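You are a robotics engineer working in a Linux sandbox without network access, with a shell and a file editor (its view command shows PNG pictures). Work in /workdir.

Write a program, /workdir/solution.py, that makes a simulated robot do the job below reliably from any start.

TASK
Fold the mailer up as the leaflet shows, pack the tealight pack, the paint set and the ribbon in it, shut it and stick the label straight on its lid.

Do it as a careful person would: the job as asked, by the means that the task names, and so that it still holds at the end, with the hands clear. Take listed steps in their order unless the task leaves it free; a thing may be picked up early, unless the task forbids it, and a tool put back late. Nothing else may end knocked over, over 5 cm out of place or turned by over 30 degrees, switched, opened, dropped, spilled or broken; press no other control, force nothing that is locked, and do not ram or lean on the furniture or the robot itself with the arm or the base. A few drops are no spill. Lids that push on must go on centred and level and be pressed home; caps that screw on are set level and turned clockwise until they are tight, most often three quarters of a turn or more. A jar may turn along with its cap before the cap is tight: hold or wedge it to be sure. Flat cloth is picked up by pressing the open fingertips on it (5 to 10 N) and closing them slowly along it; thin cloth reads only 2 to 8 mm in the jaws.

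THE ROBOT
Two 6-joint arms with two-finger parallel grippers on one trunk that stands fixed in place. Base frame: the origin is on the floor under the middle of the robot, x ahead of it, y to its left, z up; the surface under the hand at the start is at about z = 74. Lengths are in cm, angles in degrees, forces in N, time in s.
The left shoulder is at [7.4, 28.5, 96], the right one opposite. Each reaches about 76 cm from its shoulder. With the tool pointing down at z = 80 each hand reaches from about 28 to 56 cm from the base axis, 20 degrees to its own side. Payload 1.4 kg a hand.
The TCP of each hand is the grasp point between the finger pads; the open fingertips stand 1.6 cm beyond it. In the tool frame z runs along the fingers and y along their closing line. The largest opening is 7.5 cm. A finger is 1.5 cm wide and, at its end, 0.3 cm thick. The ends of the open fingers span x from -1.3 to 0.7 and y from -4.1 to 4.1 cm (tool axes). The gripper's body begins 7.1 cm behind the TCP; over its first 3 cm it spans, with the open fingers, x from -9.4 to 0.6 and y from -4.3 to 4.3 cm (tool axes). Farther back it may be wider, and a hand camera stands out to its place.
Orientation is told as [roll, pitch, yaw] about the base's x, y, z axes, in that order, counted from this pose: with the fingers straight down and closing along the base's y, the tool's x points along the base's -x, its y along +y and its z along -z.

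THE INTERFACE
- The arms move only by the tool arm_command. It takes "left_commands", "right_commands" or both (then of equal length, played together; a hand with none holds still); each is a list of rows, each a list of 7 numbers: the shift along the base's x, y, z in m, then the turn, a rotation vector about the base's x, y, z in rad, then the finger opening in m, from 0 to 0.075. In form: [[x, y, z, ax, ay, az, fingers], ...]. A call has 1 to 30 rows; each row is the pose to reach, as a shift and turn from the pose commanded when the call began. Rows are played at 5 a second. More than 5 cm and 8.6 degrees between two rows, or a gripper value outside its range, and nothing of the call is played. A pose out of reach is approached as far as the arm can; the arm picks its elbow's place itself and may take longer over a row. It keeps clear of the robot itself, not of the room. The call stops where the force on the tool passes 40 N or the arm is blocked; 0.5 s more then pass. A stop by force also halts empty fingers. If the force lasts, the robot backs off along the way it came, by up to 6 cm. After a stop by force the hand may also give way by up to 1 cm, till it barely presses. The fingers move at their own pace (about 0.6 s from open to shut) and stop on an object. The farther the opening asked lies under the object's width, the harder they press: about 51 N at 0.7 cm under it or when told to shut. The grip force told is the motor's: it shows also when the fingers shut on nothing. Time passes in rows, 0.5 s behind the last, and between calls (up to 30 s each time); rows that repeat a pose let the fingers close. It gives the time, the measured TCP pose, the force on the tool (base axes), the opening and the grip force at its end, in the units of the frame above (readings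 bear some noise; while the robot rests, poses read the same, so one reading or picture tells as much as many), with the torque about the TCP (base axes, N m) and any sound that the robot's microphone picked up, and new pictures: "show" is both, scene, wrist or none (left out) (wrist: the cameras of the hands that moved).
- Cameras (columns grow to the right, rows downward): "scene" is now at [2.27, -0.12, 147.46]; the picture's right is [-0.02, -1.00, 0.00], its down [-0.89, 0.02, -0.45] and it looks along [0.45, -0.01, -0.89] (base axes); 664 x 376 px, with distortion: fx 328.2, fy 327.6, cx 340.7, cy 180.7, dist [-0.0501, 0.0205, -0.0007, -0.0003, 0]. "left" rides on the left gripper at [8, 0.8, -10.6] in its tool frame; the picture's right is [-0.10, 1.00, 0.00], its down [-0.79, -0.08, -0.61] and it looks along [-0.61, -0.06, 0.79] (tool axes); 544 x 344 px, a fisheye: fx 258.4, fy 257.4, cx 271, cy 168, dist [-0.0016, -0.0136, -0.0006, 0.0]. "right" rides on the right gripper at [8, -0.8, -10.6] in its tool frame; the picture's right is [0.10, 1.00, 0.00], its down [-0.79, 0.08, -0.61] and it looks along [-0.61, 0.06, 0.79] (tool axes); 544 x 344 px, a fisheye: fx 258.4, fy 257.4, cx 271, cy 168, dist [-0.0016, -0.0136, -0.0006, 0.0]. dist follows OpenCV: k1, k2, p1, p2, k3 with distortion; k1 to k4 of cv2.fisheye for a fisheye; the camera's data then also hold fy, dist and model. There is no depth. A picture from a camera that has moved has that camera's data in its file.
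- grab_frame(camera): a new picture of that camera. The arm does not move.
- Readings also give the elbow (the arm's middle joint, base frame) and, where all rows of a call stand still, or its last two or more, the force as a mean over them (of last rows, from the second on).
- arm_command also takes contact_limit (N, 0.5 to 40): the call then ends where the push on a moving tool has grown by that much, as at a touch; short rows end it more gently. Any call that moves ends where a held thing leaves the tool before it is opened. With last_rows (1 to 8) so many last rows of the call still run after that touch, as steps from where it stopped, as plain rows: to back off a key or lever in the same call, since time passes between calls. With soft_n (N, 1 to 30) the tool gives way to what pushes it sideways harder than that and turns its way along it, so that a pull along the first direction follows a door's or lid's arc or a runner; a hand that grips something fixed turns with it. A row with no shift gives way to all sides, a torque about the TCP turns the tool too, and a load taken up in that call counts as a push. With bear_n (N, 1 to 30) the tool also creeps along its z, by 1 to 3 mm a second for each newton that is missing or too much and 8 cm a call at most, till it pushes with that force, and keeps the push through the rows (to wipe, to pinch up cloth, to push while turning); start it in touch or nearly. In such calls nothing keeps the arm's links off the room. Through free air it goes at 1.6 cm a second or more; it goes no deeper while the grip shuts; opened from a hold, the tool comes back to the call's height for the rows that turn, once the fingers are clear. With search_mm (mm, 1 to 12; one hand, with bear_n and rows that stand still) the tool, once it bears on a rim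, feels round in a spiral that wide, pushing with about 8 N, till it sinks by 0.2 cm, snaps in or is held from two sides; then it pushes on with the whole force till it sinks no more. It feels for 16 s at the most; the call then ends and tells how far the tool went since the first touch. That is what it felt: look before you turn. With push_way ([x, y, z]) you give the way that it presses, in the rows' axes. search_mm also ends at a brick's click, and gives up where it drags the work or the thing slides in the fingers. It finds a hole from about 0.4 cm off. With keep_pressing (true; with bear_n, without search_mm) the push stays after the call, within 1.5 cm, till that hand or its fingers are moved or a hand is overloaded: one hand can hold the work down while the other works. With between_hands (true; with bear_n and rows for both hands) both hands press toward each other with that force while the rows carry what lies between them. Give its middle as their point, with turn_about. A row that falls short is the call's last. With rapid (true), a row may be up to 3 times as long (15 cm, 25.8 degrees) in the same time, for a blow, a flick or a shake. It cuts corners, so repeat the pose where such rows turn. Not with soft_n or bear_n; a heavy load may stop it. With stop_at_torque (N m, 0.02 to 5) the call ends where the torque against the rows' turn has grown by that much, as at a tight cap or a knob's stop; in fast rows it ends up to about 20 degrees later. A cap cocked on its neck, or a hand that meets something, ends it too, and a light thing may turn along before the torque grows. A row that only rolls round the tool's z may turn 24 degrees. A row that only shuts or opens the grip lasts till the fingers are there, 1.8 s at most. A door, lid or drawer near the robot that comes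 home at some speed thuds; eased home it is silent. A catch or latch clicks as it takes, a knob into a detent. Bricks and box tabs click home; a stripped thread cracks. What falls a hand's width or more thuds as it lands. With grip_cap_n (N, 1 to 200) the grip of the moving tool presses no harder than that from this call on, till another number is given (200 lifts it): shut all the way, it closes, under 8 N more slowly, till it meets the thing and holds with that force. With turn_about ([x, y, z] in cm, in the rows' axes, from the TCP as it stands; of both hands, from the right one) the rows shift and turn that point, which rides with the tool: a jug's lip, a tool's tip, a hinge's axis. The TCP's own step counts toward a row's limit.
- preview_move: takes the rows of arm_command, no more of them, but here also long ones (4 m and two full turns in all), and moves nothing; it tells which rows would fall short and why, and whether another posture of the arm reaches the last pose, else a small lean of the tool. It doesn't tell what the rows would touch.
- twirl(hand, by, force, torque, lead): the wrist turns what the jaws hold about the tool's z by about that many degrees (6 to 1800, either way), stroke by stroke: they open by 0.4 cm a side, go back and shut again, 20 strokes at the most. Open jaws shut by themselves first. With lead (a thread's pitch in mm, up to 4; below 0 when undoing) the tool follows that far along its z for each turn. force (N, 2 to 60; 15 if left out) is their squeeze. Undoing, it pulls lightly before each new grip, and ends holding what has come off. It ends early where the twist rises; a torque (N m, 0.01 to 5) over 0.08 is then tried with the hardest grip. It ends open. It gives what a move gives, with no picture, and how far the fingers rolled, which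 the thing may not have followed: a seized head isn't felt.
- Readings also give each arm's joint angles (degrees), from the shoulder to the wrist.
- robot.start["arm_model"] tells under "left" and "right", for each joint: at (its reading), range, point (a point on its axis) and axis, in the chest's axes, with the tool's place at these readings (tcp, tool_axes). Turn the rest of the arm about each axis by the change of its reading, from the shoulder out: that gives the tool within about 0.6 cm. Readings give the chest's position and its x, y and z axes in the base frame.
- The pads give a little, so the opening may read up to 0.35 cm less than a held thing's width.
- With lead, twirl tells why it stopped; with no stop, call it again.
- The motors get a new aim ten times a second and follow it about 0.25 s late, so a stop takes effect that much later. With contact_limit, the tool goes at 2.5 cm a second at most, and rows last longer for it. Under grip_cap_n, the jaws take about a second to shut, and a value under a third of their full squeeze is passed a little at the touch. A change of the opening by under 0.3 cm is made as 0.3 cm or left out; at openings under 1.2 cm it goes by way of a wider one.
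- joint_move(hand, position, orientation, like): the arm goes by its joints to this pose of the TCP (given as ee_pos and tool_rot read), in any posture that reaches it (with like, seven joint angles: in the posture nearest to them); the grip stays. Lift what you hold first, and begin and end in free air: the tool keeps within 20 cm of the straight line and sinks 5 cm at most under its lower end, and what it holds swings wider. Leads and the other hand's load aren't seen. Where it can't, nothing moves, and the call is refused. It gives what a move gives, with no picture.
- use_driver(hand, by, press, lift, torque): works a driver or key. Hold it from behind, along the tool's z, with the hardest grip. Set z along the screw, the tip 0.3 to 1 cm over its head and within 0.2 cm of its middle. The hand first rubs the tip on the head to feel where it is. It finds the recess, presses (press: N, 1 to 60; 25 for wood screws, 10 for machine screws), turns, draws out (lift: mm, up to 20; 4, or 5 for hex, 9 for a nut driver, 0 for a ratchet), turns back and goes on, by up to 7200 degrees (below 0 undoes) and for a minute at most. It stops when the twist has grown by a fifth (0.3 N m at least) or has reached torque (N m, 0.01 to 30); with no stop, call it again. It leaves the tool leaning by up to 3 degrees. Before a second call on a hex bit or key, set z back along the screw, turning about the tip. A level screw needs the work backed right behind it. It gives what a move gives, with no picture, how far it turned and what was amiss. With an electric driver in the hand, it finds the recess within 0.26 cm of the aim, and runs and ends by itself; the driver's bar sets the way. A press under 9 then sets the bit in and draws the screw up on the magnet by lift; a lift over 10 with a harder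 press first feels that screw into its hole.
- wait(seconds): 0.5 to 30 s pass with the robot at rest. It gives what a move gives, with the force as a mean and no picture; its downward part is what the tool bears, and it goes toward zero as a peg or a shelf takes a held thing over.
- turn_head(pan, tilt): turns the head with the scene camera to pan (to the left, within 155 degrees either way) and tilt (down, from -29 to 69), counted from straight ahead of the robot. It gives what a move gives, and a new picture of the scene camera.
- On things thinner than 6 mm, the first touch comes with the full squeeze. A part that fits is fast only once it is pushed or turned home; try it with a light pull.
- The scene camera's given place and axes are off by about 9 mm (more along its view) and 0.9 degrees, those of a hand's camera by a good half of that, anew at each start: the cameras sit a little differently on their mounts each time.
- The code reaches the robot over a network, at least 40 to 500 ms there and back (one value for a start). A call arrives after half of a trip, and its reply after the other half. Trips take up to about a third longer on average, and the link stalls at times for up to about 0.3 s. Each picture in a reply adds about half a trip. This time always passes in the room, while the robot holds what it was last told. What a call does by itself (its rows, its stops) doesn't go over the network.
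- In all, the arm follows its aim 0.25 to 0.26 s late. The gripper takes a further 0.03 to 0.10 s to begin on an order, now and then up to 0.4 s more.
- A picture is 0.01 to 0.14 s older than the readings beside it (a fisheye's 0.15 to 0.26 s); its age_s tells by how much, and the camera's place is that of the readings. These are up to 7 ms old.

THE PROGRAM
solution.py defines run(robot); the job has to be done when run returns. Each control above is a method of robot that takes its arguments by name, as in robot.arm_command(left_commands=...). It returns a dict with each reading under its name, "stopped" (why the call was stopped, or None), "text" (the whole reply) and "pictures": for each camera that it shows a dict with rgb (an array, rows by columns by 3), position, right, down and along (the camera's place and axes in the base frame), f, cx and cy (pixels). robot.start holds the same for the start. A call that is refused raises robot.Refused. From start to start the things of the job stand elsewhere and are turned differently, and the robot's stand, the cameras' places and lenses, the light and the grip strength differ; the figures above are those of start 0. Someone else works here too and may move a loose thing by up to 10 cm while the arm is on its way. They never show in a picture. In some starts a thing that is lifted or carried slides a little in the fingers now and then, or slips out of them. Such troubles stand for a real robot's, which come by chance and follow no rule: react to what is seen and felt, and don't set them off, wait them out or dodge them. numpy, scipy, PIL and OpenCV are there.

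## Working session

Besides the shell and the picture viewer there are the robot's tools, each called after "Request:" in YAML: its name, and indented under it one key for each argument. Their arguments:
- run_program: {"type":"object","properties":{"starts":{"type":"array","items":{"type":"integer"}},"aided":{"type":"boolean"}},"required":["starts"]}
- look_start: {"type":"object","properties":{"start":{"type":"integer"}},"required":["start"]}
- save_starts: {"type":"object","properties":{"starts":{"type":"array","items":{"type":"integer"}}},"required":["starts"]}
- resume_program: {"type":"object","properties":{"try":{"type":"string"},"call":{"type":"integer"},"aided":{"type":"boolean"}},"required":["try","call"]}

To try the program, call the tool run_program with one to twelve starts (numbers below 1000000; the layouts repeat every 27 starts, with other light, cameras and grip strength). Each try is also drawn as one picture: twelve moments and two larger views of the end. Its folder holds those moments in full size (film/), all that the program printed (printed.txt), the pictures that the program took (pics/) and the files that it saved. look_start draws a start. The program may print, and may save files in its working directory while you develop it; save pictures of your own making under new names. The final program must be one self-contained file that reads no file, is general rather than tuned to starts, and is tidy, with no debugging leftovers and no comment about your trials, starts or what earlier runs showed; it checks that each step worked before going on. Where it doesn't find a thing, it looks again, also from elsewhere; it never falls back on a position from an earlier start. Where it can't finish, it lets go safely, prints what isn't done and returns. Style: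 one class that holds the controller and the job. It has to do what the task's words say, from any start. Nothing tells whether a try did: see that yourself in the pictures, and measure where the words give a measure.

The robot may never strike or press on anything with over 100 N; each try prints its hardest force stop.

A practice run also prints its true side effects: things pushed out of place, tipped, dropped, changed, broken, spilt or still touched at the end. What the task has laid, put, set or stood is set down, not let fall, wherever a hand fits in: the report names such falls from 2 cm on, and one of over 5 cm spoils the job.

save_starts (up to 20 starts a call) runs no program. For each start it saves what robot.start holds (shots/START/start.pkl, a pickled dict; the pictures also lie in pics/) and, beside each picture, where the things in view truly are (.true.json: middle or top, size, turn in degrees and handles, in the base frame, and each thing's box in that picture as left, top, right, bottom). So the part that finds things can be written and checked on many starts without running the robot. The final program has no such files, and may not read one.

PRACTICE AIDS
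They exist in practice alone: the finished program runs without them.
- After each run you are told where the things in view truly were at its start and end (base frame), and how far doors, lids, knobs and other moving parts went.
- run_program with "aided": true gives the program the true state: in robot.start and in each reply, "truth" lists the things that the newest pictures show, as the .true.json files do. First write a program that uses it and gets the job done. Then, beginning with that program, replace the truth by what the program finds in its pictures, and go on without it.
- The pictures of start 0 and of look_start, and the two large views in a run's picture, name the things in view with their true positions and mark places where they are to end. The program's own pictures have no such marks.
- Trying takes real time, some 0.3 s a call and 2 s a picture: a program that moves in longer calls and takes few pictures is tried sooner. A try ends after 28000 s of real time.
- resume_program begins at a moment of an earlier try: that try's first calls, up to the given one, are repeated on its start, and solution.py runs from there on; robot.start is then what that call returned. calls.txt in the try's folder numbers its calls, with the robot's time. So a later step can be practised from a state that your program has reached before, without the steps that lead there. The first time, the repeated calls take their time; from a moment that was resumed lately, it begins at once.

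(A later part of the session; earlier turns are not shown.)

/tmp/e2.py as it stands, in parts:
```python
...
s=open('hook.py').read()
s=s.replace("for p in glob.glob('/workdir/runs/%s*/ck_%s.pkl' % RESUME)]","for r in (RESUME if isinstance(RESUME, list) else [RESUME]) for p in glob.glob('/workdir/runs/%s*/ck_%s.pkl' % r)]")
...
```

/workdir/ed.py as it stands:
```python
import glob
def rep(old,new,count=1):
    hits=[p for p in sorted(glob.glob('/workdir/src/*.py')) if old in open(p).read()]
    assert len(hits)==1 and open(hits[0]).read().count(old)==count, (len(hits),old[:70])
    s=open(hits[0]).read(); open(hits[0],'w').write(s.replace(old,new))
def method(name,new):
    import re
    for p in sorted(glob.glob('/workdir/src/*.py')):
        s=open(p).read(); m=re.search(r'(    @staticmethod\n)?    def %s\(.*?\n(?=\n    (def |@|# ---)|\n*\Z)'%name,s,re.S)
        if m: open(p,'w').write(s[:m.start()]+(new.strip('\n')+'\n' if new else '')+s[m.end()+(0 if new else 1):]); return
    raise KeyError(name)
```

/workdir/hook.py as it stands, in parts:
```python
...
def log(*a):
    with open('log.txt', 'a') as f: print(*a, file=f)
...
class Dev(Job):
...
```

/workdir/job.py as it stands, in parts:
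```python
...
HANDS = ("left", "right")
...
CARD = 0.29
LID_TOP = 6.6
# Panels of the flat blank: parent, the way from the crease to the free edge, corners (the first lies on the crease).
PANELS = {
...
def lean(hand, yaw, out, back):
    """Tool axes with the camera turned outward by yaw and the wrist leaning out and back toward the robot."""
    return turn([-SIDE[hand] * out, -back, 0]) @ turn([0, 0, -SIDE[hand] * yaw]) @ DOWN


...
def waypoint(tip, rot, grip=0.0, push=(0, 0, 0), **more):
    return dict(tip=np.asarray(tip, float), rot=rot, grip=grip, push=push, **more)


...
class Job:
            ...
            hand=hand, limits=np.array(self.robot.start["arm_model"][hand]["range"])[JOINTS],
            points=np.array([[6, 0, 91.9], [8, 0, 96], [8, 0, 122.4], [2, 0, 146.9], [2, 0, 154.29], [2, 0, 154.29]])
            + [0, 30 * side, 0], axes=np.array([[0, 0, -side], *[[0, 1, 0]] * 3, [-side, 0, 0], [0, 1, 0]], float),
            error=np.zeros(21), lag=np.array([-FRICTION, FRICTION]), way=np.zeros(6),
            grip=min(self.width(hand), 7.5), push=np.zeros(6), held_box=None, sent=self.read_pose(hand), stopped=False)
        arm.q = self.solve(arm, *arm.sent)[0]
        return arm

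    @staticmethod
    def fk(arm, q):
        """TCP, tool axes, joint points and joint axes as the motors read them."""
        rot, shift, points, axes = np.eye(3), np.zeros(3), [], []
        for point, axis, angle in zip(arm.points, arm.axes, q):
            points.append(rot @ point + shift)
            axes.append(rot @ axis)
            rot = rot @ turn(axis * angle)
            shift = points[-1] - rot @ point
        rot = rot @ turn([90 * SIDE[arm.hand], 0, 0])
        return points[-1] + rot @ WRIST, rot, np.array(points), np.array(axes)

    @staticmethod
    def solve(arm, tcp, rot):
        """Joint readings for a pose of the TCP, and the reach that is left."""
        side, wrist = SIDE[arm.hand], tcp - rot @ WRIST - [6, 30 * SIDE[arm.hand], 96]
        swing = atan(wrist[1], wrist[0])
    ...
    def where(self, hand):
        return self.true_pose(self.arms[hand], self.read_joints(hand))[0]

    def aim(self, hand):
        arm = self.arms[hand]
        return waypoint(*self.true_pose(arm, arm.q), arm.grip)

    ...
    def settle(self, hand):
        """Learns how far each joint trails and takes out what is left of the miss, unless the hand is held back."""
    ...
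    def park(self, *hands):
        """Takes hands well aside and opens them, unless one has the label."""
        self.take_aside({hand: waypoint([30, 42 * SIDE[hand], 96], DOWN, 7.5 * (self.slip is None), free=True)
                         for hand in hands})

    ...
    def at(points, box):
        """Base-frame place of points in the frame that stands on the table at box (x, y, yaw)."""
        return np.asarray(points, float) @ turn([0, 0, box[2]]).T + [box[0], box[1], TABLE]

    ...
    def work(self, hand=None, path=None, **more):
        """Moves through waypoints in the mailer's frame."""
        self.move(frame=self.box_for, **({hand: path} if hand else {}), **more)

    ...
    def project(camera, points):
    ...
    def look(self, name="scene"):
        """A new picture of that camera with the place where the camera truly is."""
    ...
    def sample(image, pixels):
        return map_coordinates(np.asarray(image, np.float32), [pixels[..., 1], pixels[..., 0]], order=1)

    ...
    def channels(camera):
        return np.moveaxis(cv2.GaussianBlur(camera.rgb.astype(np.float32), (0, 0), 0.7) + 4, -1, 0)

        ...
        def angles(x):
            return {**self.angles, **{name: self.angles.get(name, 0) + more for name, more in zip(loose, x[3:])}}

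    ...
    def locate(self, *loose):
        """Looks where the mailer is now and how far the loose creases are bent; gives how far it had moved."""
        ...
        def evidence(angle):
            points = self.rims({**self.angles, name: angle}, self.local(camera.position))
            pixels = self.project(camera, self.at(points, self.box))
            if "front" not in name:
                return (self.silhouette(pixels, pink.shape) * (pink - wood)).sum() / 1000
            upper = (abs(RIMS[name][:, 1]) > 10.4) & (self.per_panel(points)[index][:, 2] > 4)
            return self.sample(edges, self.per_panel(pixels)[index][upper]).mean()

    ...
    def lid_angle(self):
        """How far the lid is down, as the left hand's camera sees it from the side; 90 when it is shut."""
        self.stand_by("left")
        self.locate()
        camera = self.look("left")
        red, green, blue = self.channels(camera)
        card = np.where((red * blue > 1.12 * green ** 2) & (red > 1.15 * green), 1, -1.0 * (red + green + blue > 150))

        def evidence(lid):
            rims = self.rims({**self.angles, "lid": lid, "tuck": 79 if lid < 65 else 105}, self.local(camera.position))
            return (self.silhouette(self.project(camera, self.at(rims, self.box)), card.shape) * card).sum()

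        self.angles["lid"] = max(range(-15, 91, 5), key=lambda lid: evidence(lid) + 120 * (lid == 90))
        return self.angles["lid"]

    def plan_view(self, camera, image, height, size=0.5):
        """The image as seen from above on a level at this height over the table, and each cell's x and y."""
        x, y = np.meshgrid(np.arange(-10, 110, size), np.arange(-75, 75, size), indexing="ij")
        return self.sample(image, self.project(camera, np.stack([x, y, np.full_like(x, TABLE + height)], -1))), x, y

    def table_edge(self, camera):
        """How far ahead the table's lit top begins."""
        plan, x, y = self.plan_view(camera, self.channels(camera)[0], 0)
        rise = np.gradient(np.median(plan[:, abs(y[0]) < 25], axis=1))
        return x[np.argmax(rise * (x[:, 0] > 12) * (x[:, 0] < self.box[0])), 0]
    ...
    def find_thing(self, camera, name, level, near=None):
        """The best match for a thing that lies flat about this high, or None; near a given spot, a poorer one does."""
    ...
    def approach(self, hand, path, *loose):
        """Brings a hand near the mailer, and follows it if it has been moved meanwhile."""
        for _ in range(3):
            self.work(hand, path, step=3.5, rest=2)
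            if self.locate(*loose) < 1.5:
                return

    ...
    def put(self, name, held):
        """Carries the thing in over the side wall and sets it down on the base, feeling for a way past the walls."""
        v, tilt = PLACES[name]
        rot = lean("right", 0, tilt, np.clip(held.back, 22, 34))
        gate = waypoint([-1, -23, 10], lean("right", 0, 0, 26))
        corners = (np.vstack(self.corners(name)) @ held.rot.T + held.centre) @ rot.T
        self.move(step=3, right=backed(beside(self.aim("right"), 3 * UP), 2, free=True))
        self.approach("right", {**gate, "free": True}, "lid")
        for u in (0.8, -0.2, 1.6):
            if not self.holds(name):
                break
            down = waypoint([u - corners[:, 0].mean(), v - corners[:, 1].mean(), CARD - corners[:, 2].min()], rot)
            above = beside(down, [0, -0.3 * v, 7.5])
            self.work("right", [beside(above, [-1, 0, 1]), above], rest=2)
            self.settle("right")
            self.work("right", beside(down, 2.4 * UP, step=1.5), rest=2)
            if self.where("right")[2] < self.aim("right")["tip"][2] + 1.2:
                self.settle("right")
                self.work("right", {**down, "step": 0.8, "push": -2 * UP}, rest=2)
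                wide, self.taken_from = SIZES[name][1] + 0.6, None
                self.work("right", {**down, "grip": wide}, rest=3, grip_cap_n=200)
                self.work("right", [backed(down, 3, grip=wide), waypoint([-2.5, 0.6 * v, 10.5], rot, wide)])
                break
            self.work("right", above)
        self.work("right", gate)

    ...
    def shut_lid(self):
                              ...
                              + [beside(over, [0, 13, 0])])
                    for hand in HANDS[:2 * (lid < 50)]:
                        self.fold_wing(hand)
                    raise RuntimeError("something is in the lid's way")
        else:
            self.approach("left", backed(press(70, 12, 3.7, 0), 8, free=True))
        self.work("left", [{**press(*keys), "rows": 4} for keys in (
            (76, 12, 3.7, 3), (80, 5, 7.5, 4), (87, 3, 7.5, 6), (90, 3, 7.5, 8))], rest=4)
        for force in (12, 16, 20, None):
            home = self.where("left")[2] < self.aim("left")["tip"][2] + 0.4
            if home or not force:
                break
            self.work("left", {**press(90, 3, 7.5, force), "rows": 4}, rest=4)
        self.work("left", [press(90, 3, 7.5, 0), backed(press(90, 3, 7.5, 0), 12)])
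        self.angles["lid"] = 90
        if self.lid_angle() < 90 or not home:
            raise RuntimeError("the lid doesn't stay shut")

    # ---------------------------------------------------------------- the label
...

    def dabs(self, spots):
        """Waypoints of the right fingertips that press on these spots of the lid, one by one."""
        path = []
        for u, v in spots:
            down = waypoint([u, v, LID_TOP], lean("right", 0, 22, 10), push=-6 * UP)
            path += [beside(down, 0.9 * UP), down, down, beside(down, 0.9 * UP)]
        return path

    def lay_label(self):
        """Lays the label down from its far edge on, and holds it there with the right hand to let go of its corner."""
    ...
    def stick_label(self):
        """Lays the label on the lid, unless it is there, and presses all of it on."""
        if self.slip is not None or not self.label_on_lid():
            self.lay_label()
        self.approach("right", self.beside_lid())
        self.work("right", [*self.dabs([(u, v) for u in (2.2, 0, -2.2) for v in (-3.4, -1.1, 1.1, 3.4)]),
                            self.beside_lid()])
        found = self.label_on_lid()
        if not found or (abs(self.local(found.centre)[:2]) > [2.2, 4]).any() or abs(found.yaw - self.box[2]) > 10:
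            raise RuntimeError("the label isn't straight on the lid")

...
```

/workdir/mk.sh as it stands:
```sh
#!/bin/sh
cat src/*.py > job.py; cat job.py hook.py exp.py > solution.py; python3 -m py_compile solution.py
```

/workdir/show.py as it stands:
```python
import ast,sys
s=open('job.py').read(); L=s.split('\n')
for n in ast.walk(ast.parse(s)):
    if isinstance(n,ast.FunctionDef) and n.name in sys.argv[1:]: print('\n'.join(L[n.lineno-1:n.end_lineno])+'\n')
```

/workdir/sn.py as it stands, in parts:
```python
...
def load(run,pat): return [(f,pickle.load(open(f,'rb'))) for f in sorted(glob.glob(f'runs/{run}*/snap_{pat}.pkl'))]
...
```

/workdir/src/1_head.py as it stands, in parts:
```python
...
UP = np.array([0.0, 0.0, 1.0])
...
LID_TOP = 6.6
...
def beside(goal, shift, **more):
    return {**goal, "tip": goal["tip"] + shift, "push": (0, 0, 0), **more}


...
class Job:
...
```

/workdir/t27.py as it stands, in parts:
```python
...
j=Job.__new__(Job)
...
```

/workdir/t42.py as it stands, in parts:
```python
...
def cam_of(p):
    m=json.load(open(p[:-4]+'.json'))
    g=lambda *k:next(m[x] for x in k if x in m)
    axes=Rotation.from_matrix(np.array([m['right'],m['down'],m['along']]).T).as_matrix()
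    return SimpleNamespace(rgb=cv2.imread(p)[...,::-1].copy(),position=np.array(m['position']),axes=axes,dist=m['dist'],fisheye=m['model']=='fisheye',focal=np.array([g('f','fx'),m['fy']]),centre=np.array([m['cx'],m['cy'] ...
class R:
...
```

View /workdir/view/a.png

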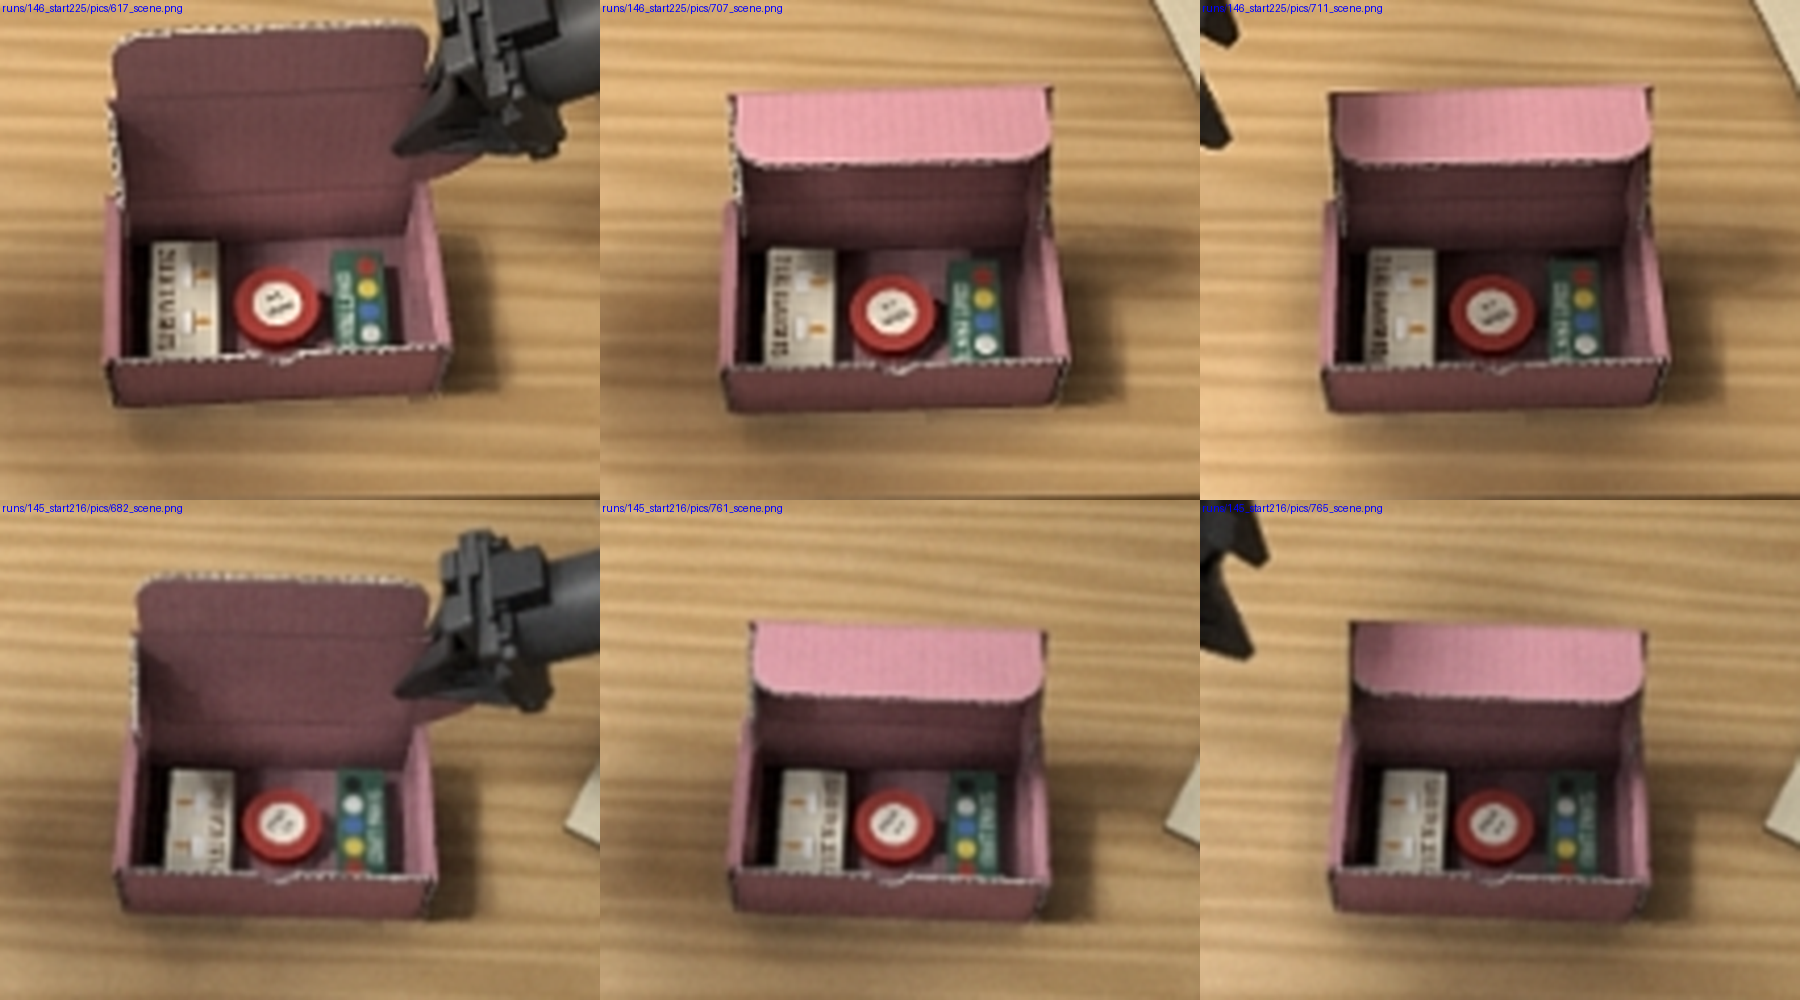

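```bash
cd /workdir; for f in $(ls -t runs/1[2-4]*/log.txt); do l=$(grep "filling" $f | tail -1 | cut -c1-200); [ -n "$l" ] && echo "$f $l"; done | sed 's/runs.//; s/.log.txt *filling//' | head -24 | cut -c1-190; sed -n '/^== tea /,/^== lw /p' runs/131_start194/log.txt | grep "put:\|filling" | cut -c1-175; cat chk2.py
```

```text
131_start175 71.543205 [('tealight pack', [0.1, 5.7, 1.3], -179.0, 0), ('paint set', [-0.2, -5.4, 1.3], 178.0, 180), ('ribbon', [-2.4, -0.5, 1.2], -111.0, 0)]
131_start194 79.94737 [('tealight pack', [0.2, 5.1, 1.3], -1.0, 0), ('paint set', [-0.2, -5.9, 1.3], -3.0, 0), ('ribbon', [-0.6, -0.7, 1.2], -70.0, 0)]
131_start181 82.23366 [('tealight pack', [0.1, 5.1, 1.3], 0.0, 0), ('paint set', [-0.2, -5.8, 1.3], -1.0, 0), ('ribbon', [-0.2, -0.6, 1.2], -45.0, 0)]
131_start179 81.1862 [('tealight pack', [-0.1, 5.1, 1.3], 2.0, 0), ('paint set', [0.0, -6.1, 1.3], 1.0, 0), ('ribbon', [-0.3, -0.8, 1.2], -64.0, 0)]
128_start153 79.07699 [('tealight pack', [-0.1, 5.3, 1.3], -179.0, 0), ('paint set', [-0.1, -5.9, 1.3], 179.0, 0), ('ribbon', [-0.4, -0.5, 1.2], 175.0, 0)]
126_start160 78.78293 [('tealight pack', [-0.5, 5.2, 1.3], 0.0, 0), ('paint set', [-0.1, -6.0, 1.3], -1.0, 0), ('ribbon', [-0.2, -0.8, 1.2], 63.0, 0)]
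126_start156 78.098495 [('tealight pack', [-0.7, 5.4, 1.3], 0.0, 0), ('paint set', [-0.1, -5.5, 1.3], 0.0, 0), ('ribbon', [-0.3, -0.3, 1.2], -23.0, 0)]
126_start148 74.85479 [('tealight pack', [0.0, 5.3, 1.3], -178.0, 0), ('paint set', [0.1, -5.5, 1.3], 178.0, 0), ('ribbon', [-1.4, -0.5, 1.2], -114.0, 0)]
126_start158 79.870186 [('tealight pack', [0.1, 5.4, 1.3], -2.0, 0), ('paint set', [-0.5, -5.6, 1.3], -1.0, 0), ('ribbon', [-0.2, -0.5, 1.2], 6.0, 0)]
126_start146 79.03406 [('tealight pack', [0.1, 5.2, 1.3], -178.0, 0), ('paint set', [-0.1, -6.1, 1.3], 178.0, 0), ('ribbon', [-0.4, -0.6, 1.2], -111.0, 0)]
126_start152 82.69741 [('tealight pack', [0.2, 5.2, 1.3], 0.0, 0), ('paint set', [-0.5, -5.8, 1.3], 0.0, 0), ('ribbon', [-0.4, -0.7, 1.2], -65.0, 0)]
126_start157 81.38213 [('tealight pack', [0.3, 5.3, 1.3], 5.0, 0), ('paint set', [-0.4, -5.6, 1.3], 0.0, 0), ('ribbon', [0.1, -0.5, 1.2], 86.0, 0)]
126_start147 81.6935 [('tealight pack', [0.2, 5.1, 1.3], 2.0, 0), ('paint set', [-0.2, -6.0, 1.3], 0.0, 0), ('ribbon', [-0.1, -0.7, 1.2], -36.0, 0)]
126_start150 80.45572 [('tealight pack', [0.2, 5.1, 1.3], 179.0, 0), ('paint set', [-0.1, -6.0, 1.3], 179.0, 0), ('ribbon', [-0.4, -0.7, 1.2], -176.0, 0)]
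126_start143 78.78838 [('tealight pack', [0.0, 5.2, 1.3], 1.0, 0), ('paint set', [0.2, -6.3, 1.3], 2.0, 0), ('ribbon', [-0.3, -0.5, 1.2], -62.0, 0)]
126_start155 77.93422 [('tealight pack', [0.2, 5.2, 1.3], -179.0, 0), ('paint set', [-0.2, -6.0, 1.3], 179.0, 0), ('ribbon', [-0.4, -0.8, 1.2], 131.0, 0)]
126_start153 0.0 [('tealight pack', [12.6, -22.4, 1.9], 163.0, 0), ('paint set', [9.4, -30.8, 1.9], 156.0, 0), ('ribbon', [6.4, -39.3, 1.8], 160.0, 0)]
122_start138 78.10585 [('tealight pack', [-0.3, 5.3, 1.3], -179.0, 0), ('paint set', [0.1, -5.9, 1.3], -179.0, 0), ('ribbon', [-0.6, -0.6, 1.2], 128.0, 0)]
122_start142 85.07384 [('tealight pack', [0.3, 5.2, 1.3], -180.0, 0), ('paint set', [-0.0, -5.8, 1.3], 180.0, 0), ('ribbon', [-0.1, -0.5, 1.2], 121.0, 0)]
122_start141 78.22806 [('tealight pack', [-0.5, 5.4, 1.3], -1.0, 0), ('paint set', [-0.0, -5.7, 1.3], 0.0, 0), ('ribbon', [-0.3, -0.6, 1.2], -21.0, 0)]
122_start136 78.928314 [('tealight pack', [-0.4, 5.3, 1.3], -1.0, 0), ('paint set', [-0.3, -5.9, 1.3], 0.0, 0), ('ribbon', [-0.1, -0.6, 1.2], 6.0, 0)]
122_start135 83.38596 [('tealight pack', [-0.0, 4.9, 1.3], 0.0, 0), ('paint set', [-0.4, -6.1, 1.3], -1.0, 0), ('ribbon', [-0.1, -0.9, 1.2], -33.0, 0)]
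122_start154 84.46732 [('tealight pack', [0.4, 5.2, 1.3], 2.0, 0), ('paint set', [0.1, -5.8, 1.3], 0.0, 0), ('ribbon', [0.1, -0.6, 1.2], -43.0, 0)]
122_start151 80.300545 [('tealight pack', [0.3, 5.4, 1.3], -6.0, 0), ('paint set', [-0.4, -5.9, 1.3], -2.0, 0), ('ribbon', [-0.2, -0.8, 1.2], 8.0, 0)]
    filling 0.070411116 [('tealight pack', [0.5, -36.4, 1.9], -73.0, 0), ('paint set', [9.1, -34.1, 1.9], -80.0, 0), ('ribbon', [17.8, -31.7, 1.8], -76.0, 0)]
[355] put:1444   | d[-0.1,-0.0,-0] R[0.4,-35.5,11.1]F[0,0,-1]g4.1/12
[357] put:1445   | d[-0.1,-0.0,-0] R[-1.0,-23.0,9.9]F[2,0,-1]g4.1/12
[360] put:1451   | d[-0.1,-0.0,-0] R[0.3,3.8,8.7]F[0,0,0]g4.1/12
[366] put:1453   | d[-0.1,-0.0,-0] R[0.1,5.0,3.2]F[-1,-2,0]g4.1/12
[374] put:1456   | d[-0.1,-0.0,-0] R[0.1,4.8,0.8]F[0,0,5]g4.1/12
[376] put:1458   | d[0.0,-0.1,-0] R[0.2,5.0,0.9]F[-2,0,2]g4.8/0
[378] put:1459   | d[0.0,-0.1,-0] R[-2.2,3.1,10.4]F[0,0,-1]g4.8/0
[380] put:1462   | d[0.0,-0.1,-0] R[-0.6,-22.8,10.1]F[2,0,0]g0.0/44
    filling 36.723995 [('tealight pack', [0.2, 4.8, 1.3], 1.0, 0), ('paint set', [9.1, -34.0, 1.9], -80.0, 0), ('ribbon', [17.8, -31.6, 1.8], -76.0, 0)]
    filling 36.409317 [('tealight pack', [0.2, 4.8, 1.3], 1.0, 0), ('paint set', [9.1, -34.0, 1.9], -80.0, 0), ('ribbon', [17.8, -31.6, 1.8], -76.0, 0)]
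[417] put:1444   | d[-0.0,-0.1,-0] R[9.2,-33.5,10.8]F[0,0,-1]g3.1/12
[419] put:1445   | d[-0.0,-0.1,-0] R[-1.0,-23.2,10.0]F[1,0,-1]g3.1/12
[422] put:1451   | d[-0.0,-0.1,-0] R[-0.1,-4.0,8.4]F[-2,-1,0]g3.1/12
[428] put:1453   | d[-0.0,-0.1,-0] R[0.3,-5.6,3.2]F[0,-1,0]g3.1/12
[436] put:1456   | d[-0.0,-0.1,-0] R[-0.2,-5.8,0.8]F[-2,-1,2]g3.1/12
[438] put:1458   | d[0.1,0.0,-0] R[0.3,-5.8,1.0]F[-1,0,0]g3.8/0
[440] put:1459   | d[0.1,0.0,-0] R[-2.3,-3.1,10.7]F[0,0,-1]g3.8/0
[442] put:1462   | d[0.1,0.0,-0] R[-0.9,-23.0,10.4]F[2,0,0]g0.0/46
    filling 64.98459 [('tealight pack', [0.1, 4.8, 1.3], 1.0, 0), ('paint set', [-0.2, -5.9, 1.3], -3.0, 0), ('ribbon', [17.6, -31.7, 1.8], -76.0, 0)]
    filling 64.88324 [('tealight pack', [0.1, 4.8, 1.3], 1.0, 0), ('paint set', [-0.2, -5.9, 1.3], -3.0, 0), ('ribbon', [17.6, -31.7, 1.8], -76.0, 0)]
[479] put:1444   | d[-0.0,-0.1,-0] R[17.7,-31.6,11.6]F[0,0,-1]g5.1/15
[481] put:1445   | d[-0.0,-0.1,-0] R[-0.8,-22.8,10.1]F[1,-1,0]g5.1/15
[484] put:1451   | d[0.0,-0.1,-0] R[0.5,-0.1,8.3]F[-1,-2,0]g5.1/16
[492] put:1453   | d[0.0,-0.1,-0] R[0.5,-0.1,3.7]F[0,0,0]g5.1/15
[500] put:1456   | d[0.0,-0.1,-0] R[-0.2,-0.6,0.6]F[-1,-1,2]g5.1/16
[502] put:1458   | d[0.0,0.0,-0] R[0.0,-0.5,0.7]F[0,-1,0]g5.8/0
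[504] put:1459   | d[0.0,0.0,-0] R[-2.4,-0.4,10.5]F[0,1,-1]g5.8/0
[506] put:1462   | d[0.0,0.0,-0] R[-1.0,-23.1,10.4]F[1,0,0]g0.0/46
    filling 79.94737 [('tealight pack', [0.2, 5.1, 1.3], -1.0, 0), ('paint set', [-0.2, -5.9, 1.3], -3.0, 0), ('ribbon', [-0.6, -0.7, 1.2], -70.0, 0)]
import sys,glob,json,os,re
import numpy as np, cv2
from PIL import Image, ImageDraw
run=sys.argv[1]
dirs=sorted(glob.glob(f'runs/{run}_start*'))
for d in dirs:
    fs=sorted(glob.glob(d+'/film/*.png'))
    print(d,[os.path.basename(f)[3:-4] for f in fs])
tiles=[]
for d in dirs:
    fs=sorted(glob.glob(d+'/film/*.png'))
    for k in (5,6):
        im=Image.open(fs[k]).convert('RGB'); W,H=im.size
        c=im.crop((W//2-70,int(H*.30),W//2+110,int(H*.30)+140)).resize((288,224),Image.LANCZOS)
        ImageDraw.Draw(c).text((3,3),d[-3:]+' '+os.path.basename(fs[k])[3:-4],fill=(0,0,0))
        tiles.append(c)
cols=5
rows=(len(tiles)+cols-1)//cols
M=Image.new('RGB',(cols*288,rows*224))
for i,t in enumerate(tiles): M.paste(t,((i%cols)*288,(i//cols)*224))
M.save('view/b.png')
```

```bash
cd /workdir; PYTHONPATH=. python - <<'E'
from ed import *
rep('''            if self.where("right")[2] < self.aim("right")["tip"][2] + 1.2:
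                self.settle("right")
''','''            if self.where("right")[2] < self.aim("right")["tip"][2] + 1.2:
                down = beside(down, [0.8, 0, 0])
                self.work("right", beside(down, 2.4 * UP), rest=2)
                self.settle("right")
''')
rep('''        """Carries the thing in over the side wall and sets it down on the base, feeling for a way past the walls."""
''','''        """Carries the thing in over the side wall and sets it down on the base, feeling for a way past the walls.

        Once inside, it goes toward the back wall, so that the tuck flap has room behind the front wall.
        """
''')
rep('''        self.angles["lid"] = max(range(-15, 91, 5), key=lambda lid: evidence(lid) + 120 * (lid == 90))
        return self.angles["lid"]
''','''        self.angles["lid"] = max(range(-15, 91, 5), key=lambda lid: evidence(lid) + 120 * (lid == 90))
        return self.angles["lid"]

    def lid_gap(self):
        """How far the bright top of the lowered lid ends short of the front wall: it does when the lid is ajar."""
        camera, (u, v) = self.look(), np.meshgrid(np.arange(-7, -2.5, 0.05), [-7.5, -7, -6.5, -6, 6, 6.5, 7, 7.5])
        pixels = self.project(camera, self.at(np.stack([u, v, np.full_like(u, LID_TOP)], -1), self.box))
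        light = self.sample(self.channels(camera)[0], pixels)
        top, wall = np.median(light[:, -10:], 1), np.median(light[:, :10], 1)
        shaded = light < (0.6 * top + 0.4 * wall)[:, None]
        return np.median(np.where(shaded, u, -7).max(1)) + 5.5
''')
E
./mk.sh; python show.py beside waypoint label_on_lid park | head -50; grep -n "def beside\b\|def beside(" -A4 src/1_head.py
cat > t51.py <<'E'
from t42 import *
from multiprocessing import Pool
ang=pickle.load(open('runs/131_start194/ck_label.pkl','rb'))['job']['angles']
num=lambda p:int(p.split('/')[-1].split('_')[0])
def one(d):
    L=sorted(glob.glob(d+'/pics/*_left.png'),key=num); S=sorted(glob.glob(d+'/pics/*_scene.png'),key=num)
    if 'labelled' not in open(d+'/printed.txt').read() or len(L)<4: return d,None
    out=[]; j=Job(R()); j.angles=dict(ang); j.box=np.array([41.,0,0])
    after=[p for p in S if num(p)>=num(L[-3])-1]
    for p in [after[0],after[1],after[-3],after[-1]]:
        cam=cam_of(p); j.look=lambda *a:cam
        try: j.locate(); j.locate(); out.append(round(float(j.lid_gap()),2))
        except RuntimeError: out.append(None)
    return d,out
if __name__=='__main__':
    ds=sorted(sum([glob.glob(f'runs/{r}_start*') for r in (129,130,136,139,145,146)],[]))
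    for d,o in Pool(6).map(one,ds): print(d[5:],o,end=' | ')
E
nproc; time python t51.py
```

```text
def waypoint(tip, rot, grip=0.0, push=(0, 0, 0), **more):
    return dict(tip=np.asarray(tip, float), rot=rot, grip=grip, push=push, **more)

def beside(goal, shift, **more):
    return {**goal, "tip": goal["tip"] + shift, "push": (0, 0, 0), **more}

    def park(self, *hands):
        """Takes hands well aside and opens them, unless one has the label."""
        self.take_aside({hand: waypoint([30, 42 * SIDE[hand], 96], DOWN, 7.5 * (self.slip is None), free=True)
                         for hand in hands})

    def label_on_lid(self):
        self.park(*HANDS)
        self.locate()
        return self.find_thing(self.look(), "label", LID_TOP)

128:def beside(goal, shift, **more):
129-    return {**goal, "tip": goal["tip"] + shift, "push": (0, 0, 0), **more}
130-
131-
132-def backed(goal, distance, **more):
2
129_start162 [-0.25, -0.3, -0.38, -0.38] | 129_start163 [-0.28, -0.33, -0.33, -0.3] | 129_start164 [0.65, 0.65, -0.48, -0.45] | 129_start165 [-0.45, -0.43, -0.43, -0.45] | 129_start166 [-0.5, -0.5, -0.53, -0.55] | 129_start167 [-0.45, -0.45, -0.45, -0.45] | 129_start168 [-0.6, -0.65, -0.6, -0.6] | 129_start169 [-0.28, -0.3, -0.3, -0.28] | 129_start170 [0.42, 0.45, -0.68, -0.65] | 129_start171 [-0.65, -0.65, -0.6, -0.6] | 130_start172 [-0.5, -0.55, -0.53, -0.48] | 130_start173 [-0.5, -0.6, -0.65, -0.58] | 130_start174 [-0.5, -0.55, -0.55, -0.53] | 130_start175 None | 130_start176 [-0.58, -0.63, -0.58, -0.55] | 130_start177 [0.6, 0.6, -0.6, -0.63] | 130_start178 [-0.3, -0.33, -0.35, -0.3] | 130_start179 None | 130_start180 [-0.33, -0.4, -0.33, -0.35] | 130_start181 None | 130_start188 [-0.43, -0.4, -0.48, -0.45] | 130_start194 [-0.45, -0.48, -0.45, -0.45] | 136_start182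 [-0.38, -0.4, -0.43, -0.4] | 136_start183 [-0.4, -0.5, -0.5, -0.48] | 136_start184 [-0.53, -0.55, -0.53, -0.53] | 136_start185 [-0.53, -0.55, -0.55, -0.55] | 136_start186 [-0.45, -0.5, -0.48, -0.48] | 136_start187 [-0.4, -0.45, -0.45, -0.43] | 136_start189 [-0.8, -0.85, -0.83, -0.83] | 136_start190 [-0.48, -0.4, -0.5, -0.45] | 136_start191 None | 136_start192 [-0.33, -0.33, -0.33, -0.33] | 136_start193 None | 136_start208 [-0.28, -0.3, -0.3, -0.3] | 139_start195 [-0.4, -0.45, -0.48, -0.45] | 139_start196 [-0.43, -0.45, -0.5, -0.5] | 139_start197 [-0.6, -0.6, -0.55, -0.53] | 139_start198 [0.65, 0.65, -0.45, -0.48] | 139_start199 [-0.5, -0.55, -0.6, -0.55] | 139_start200 None | 139_start201 [-0.38, -0.38, -0.43, -0.4] | 139_start202 None | 139_start203 [0.7, 0.7, -0.48, -0.48] | 139_start213 [-0.3, -0.35, -0.4, -0.48] | 139_start218 [-0.48, -0.45, -0.45, -0.43] | 139_start220 [-0.28, -0.3, -0.33, -0.33] | 145_start204 [-0.78, -0.8, -0.8, -0.8] | 145_start205 [-0.6, -0.6, -0.6, -0.65] | 145_start206 [-0.25, -0.3, -0.28, -0.3] | 145_start207 [-0.58, -0.63, -0.6, -0.6] | 145_start209 [-0.53, -0.5, -0.5, -0.5] | 145_start210 [-0.25, -0.28, -0.28, -0.28] | 145_start211 [-0.58, -0.6, -0.63, -0.63] | 145_start212 [-0.65, -0.7, -0.7, -0.7] | 145_start214 [-0.5, -0.55, -0.6, -0.55] | 145_start215 [-0.65, -0.65, -0.68, -0.68] | 145_start216 [0.8, 0.8, -0.3, -0.25] | 145_start217 [-0.6, -0.63, -0.58, -0.63] | 146_start219 [-0.5, -0.5, -0.5, -0.5] | 146_start221 [-0.55, -0.58, -0.53, -0.55] | 146_start222 [-0.35, -0.38, -0.35, -0.35] | 146_start223 [-0.48, -0.5, -0.48, -0.45] | 146_start224 [-0.6, -0.63, -0.6, -0.6] | 146_start225 [0.6, 0.6, 0.57, 0.55] | 146_start226 [-0.25, -0.25, -0.5, -0.45] | 146_start227 [-0.6, -0.65, -0.68, -0.68] | 146_start228 [-0.33, -0.35, -0.3, -0.35] | 146_start229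 [-0.53, -0.55, -0.55, -0.55] | 146_start230 [-0.58, -0.65, -0.65, -0.65] | 146_start235 [-0.63, -0.6, -0.65, -0.63] | 
real	0m23.513s
user	0m45.168s
sys	0m0.426s
```

```bash
cd /workdir; PYTHONPATH=. python - <<'E'
from ed import *
rep('''    def lid_gap(self):
        """How far the bright top of the lowered lid ends short of the front wall: it does when the lid is ajar."""
''','''    def lid_gap(self):
        """How far the bright top of the lowered lid ends short of the front wall, as the scene camera sees it."""
''')
rep("max(1)) + 5.5","max(1)) + 6")
rep("LID_TOP = 6.6\n","LID_TOP, AJAR = 6.6, 0.6\n")
rep('''        for force in (12, 16, 20, None):
            home = self.where("left")[2] < self.aim("left")["tip"][2] + 0.4
            if home or not force:
                break
''','''        for force in (12, 16, 20):
            if self.where("left")[2] < self.aim("left")["tip"][2] + 0.4:
                break
''')
rep('''        if self.lid_angle() < 90 or not home:
            raise RuntimeError("the lid doesn't stay shut")
''','''        if self.lid_angle() == 90 and self.lid_gap() > AJAR:
            self.dab_lid(10)
        if self.angles["lid"] < 90 or self.lid_gap() > AJAR:
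            raise RuntimeError("the lid doesn't stay shut")

    def dabs(self, spots, force=6):
        """Waypoints of the right fingertips that press on these spots of the lid, one by one."""
        path = []
        for u, v in spots:
            down = waypoint([u, v, LID_TOP], lean("right", 0, 22, 10), push=-force * UP)
            path += [beside(down, 0.9 * UP), down, down, beside(down, 0.9 * UP)]
        return path

    @staticmethod
    def beside_lid():
        return waypoint([0, -11, LID_TOP + 7], lean("right", 0, 22, 10), free=True)

    def dab_lid(self, force):
        """Presses all over the middle of the lid, from the back to the front, and clears the view."""
        spots = [(u, v) for u in (2.2, 0, -2.2) for v in (-3.4, -1.1, 1.1, 3.4)]
        self.approach("right", self.beside_lid())
        self.work("right", [*self.dabs(spots, force), self.beside_lid()])
        self.park(*HANDS)
        self.locate()
''')
rep('''    def dabs(self, spots):
        """Waypoints of the right fingertips that press on these spots of the lid, one by one."""
        path = []
        for u, v in spots:
            down = waypoint([u, v, LID_TOP], lean("right", 0, 22, 10), push=-6 * UP)
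            path += [beside(down, 0.9 * UP), down, down, beside(down, 0.9 * UP)]
        return path

''','')
rep('''    @staticmethod
    def beside_lid():
        return waypoint([0, -11, LID_TOP + 7], lean("right", 0, 22, 10), free=True)

    def label_on_lid(self):
        self.park(*HANDS)
        self.locate()
        return self.find_thing(self.look(), "label", LID_TOP)
''','''    def label_on_lid(self):
        self.park(*HANDS)
        self.locate()
        return self.find_thing(self.look(), "label", LID_TOP)
''')
rep('''        self.approach("right", self.beside_lid())
        self.work("right", [*self.dabs([(u, v) for u in (2.2, 0, -2.2) for v in (-3.4, -1.1, 1.1, 3.4)]),
                            self.beside_lid()])
        found = self.label_on_lid()
''','''        self.dab_lid(6)
        if self.lid_gap() > AJAR:
            raise RuntimeError("the lid has come ajar")
        found = self.find_thing(self.look(), "label", LID_TOP)
''')
E
cat > exp.py <<'E'
import os
with open('/workdir/count.txt','a') as f: f.write('x')
IDX = os.path.getsize('/workdir/count.txt')
_beside = beside; NOW = ['']
def beside(goal, shift, **more):
    if isinstance(shift, list) and shift == [0.8, 0, 0] and NOW[0] == 'paint set' and IDX % 3: shift = [-0.4, 0, 0]
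    return _beside(goal, shift, **more)
def _put(s, name, held):
    NOW[0] = name; log('    put', name, 'forward' if name == 'paint set' and IDX % 3 else 'back')
    try: Job.put(s, name, held)
    finally: NOW[0] = ''
Dev.put = _put
def _gap(s):
    r = Job.lid_gap(s); log('    gap', round(r, 2), s.known.get('L'), s.known.get('T')); return r
Dev.lid_gap = _gap
WATCH = {'dab_lid': ()}
E
rm -f count.txt; ./mk.sh; python -m pyflakes job.py 2>&1 | head; awk 'length>120' job.py; diff old/job_run145.py job.py | grep -c '^[<>]'; python -c "import job"
```

```text
python3.13: No module named pyflakes
67
```

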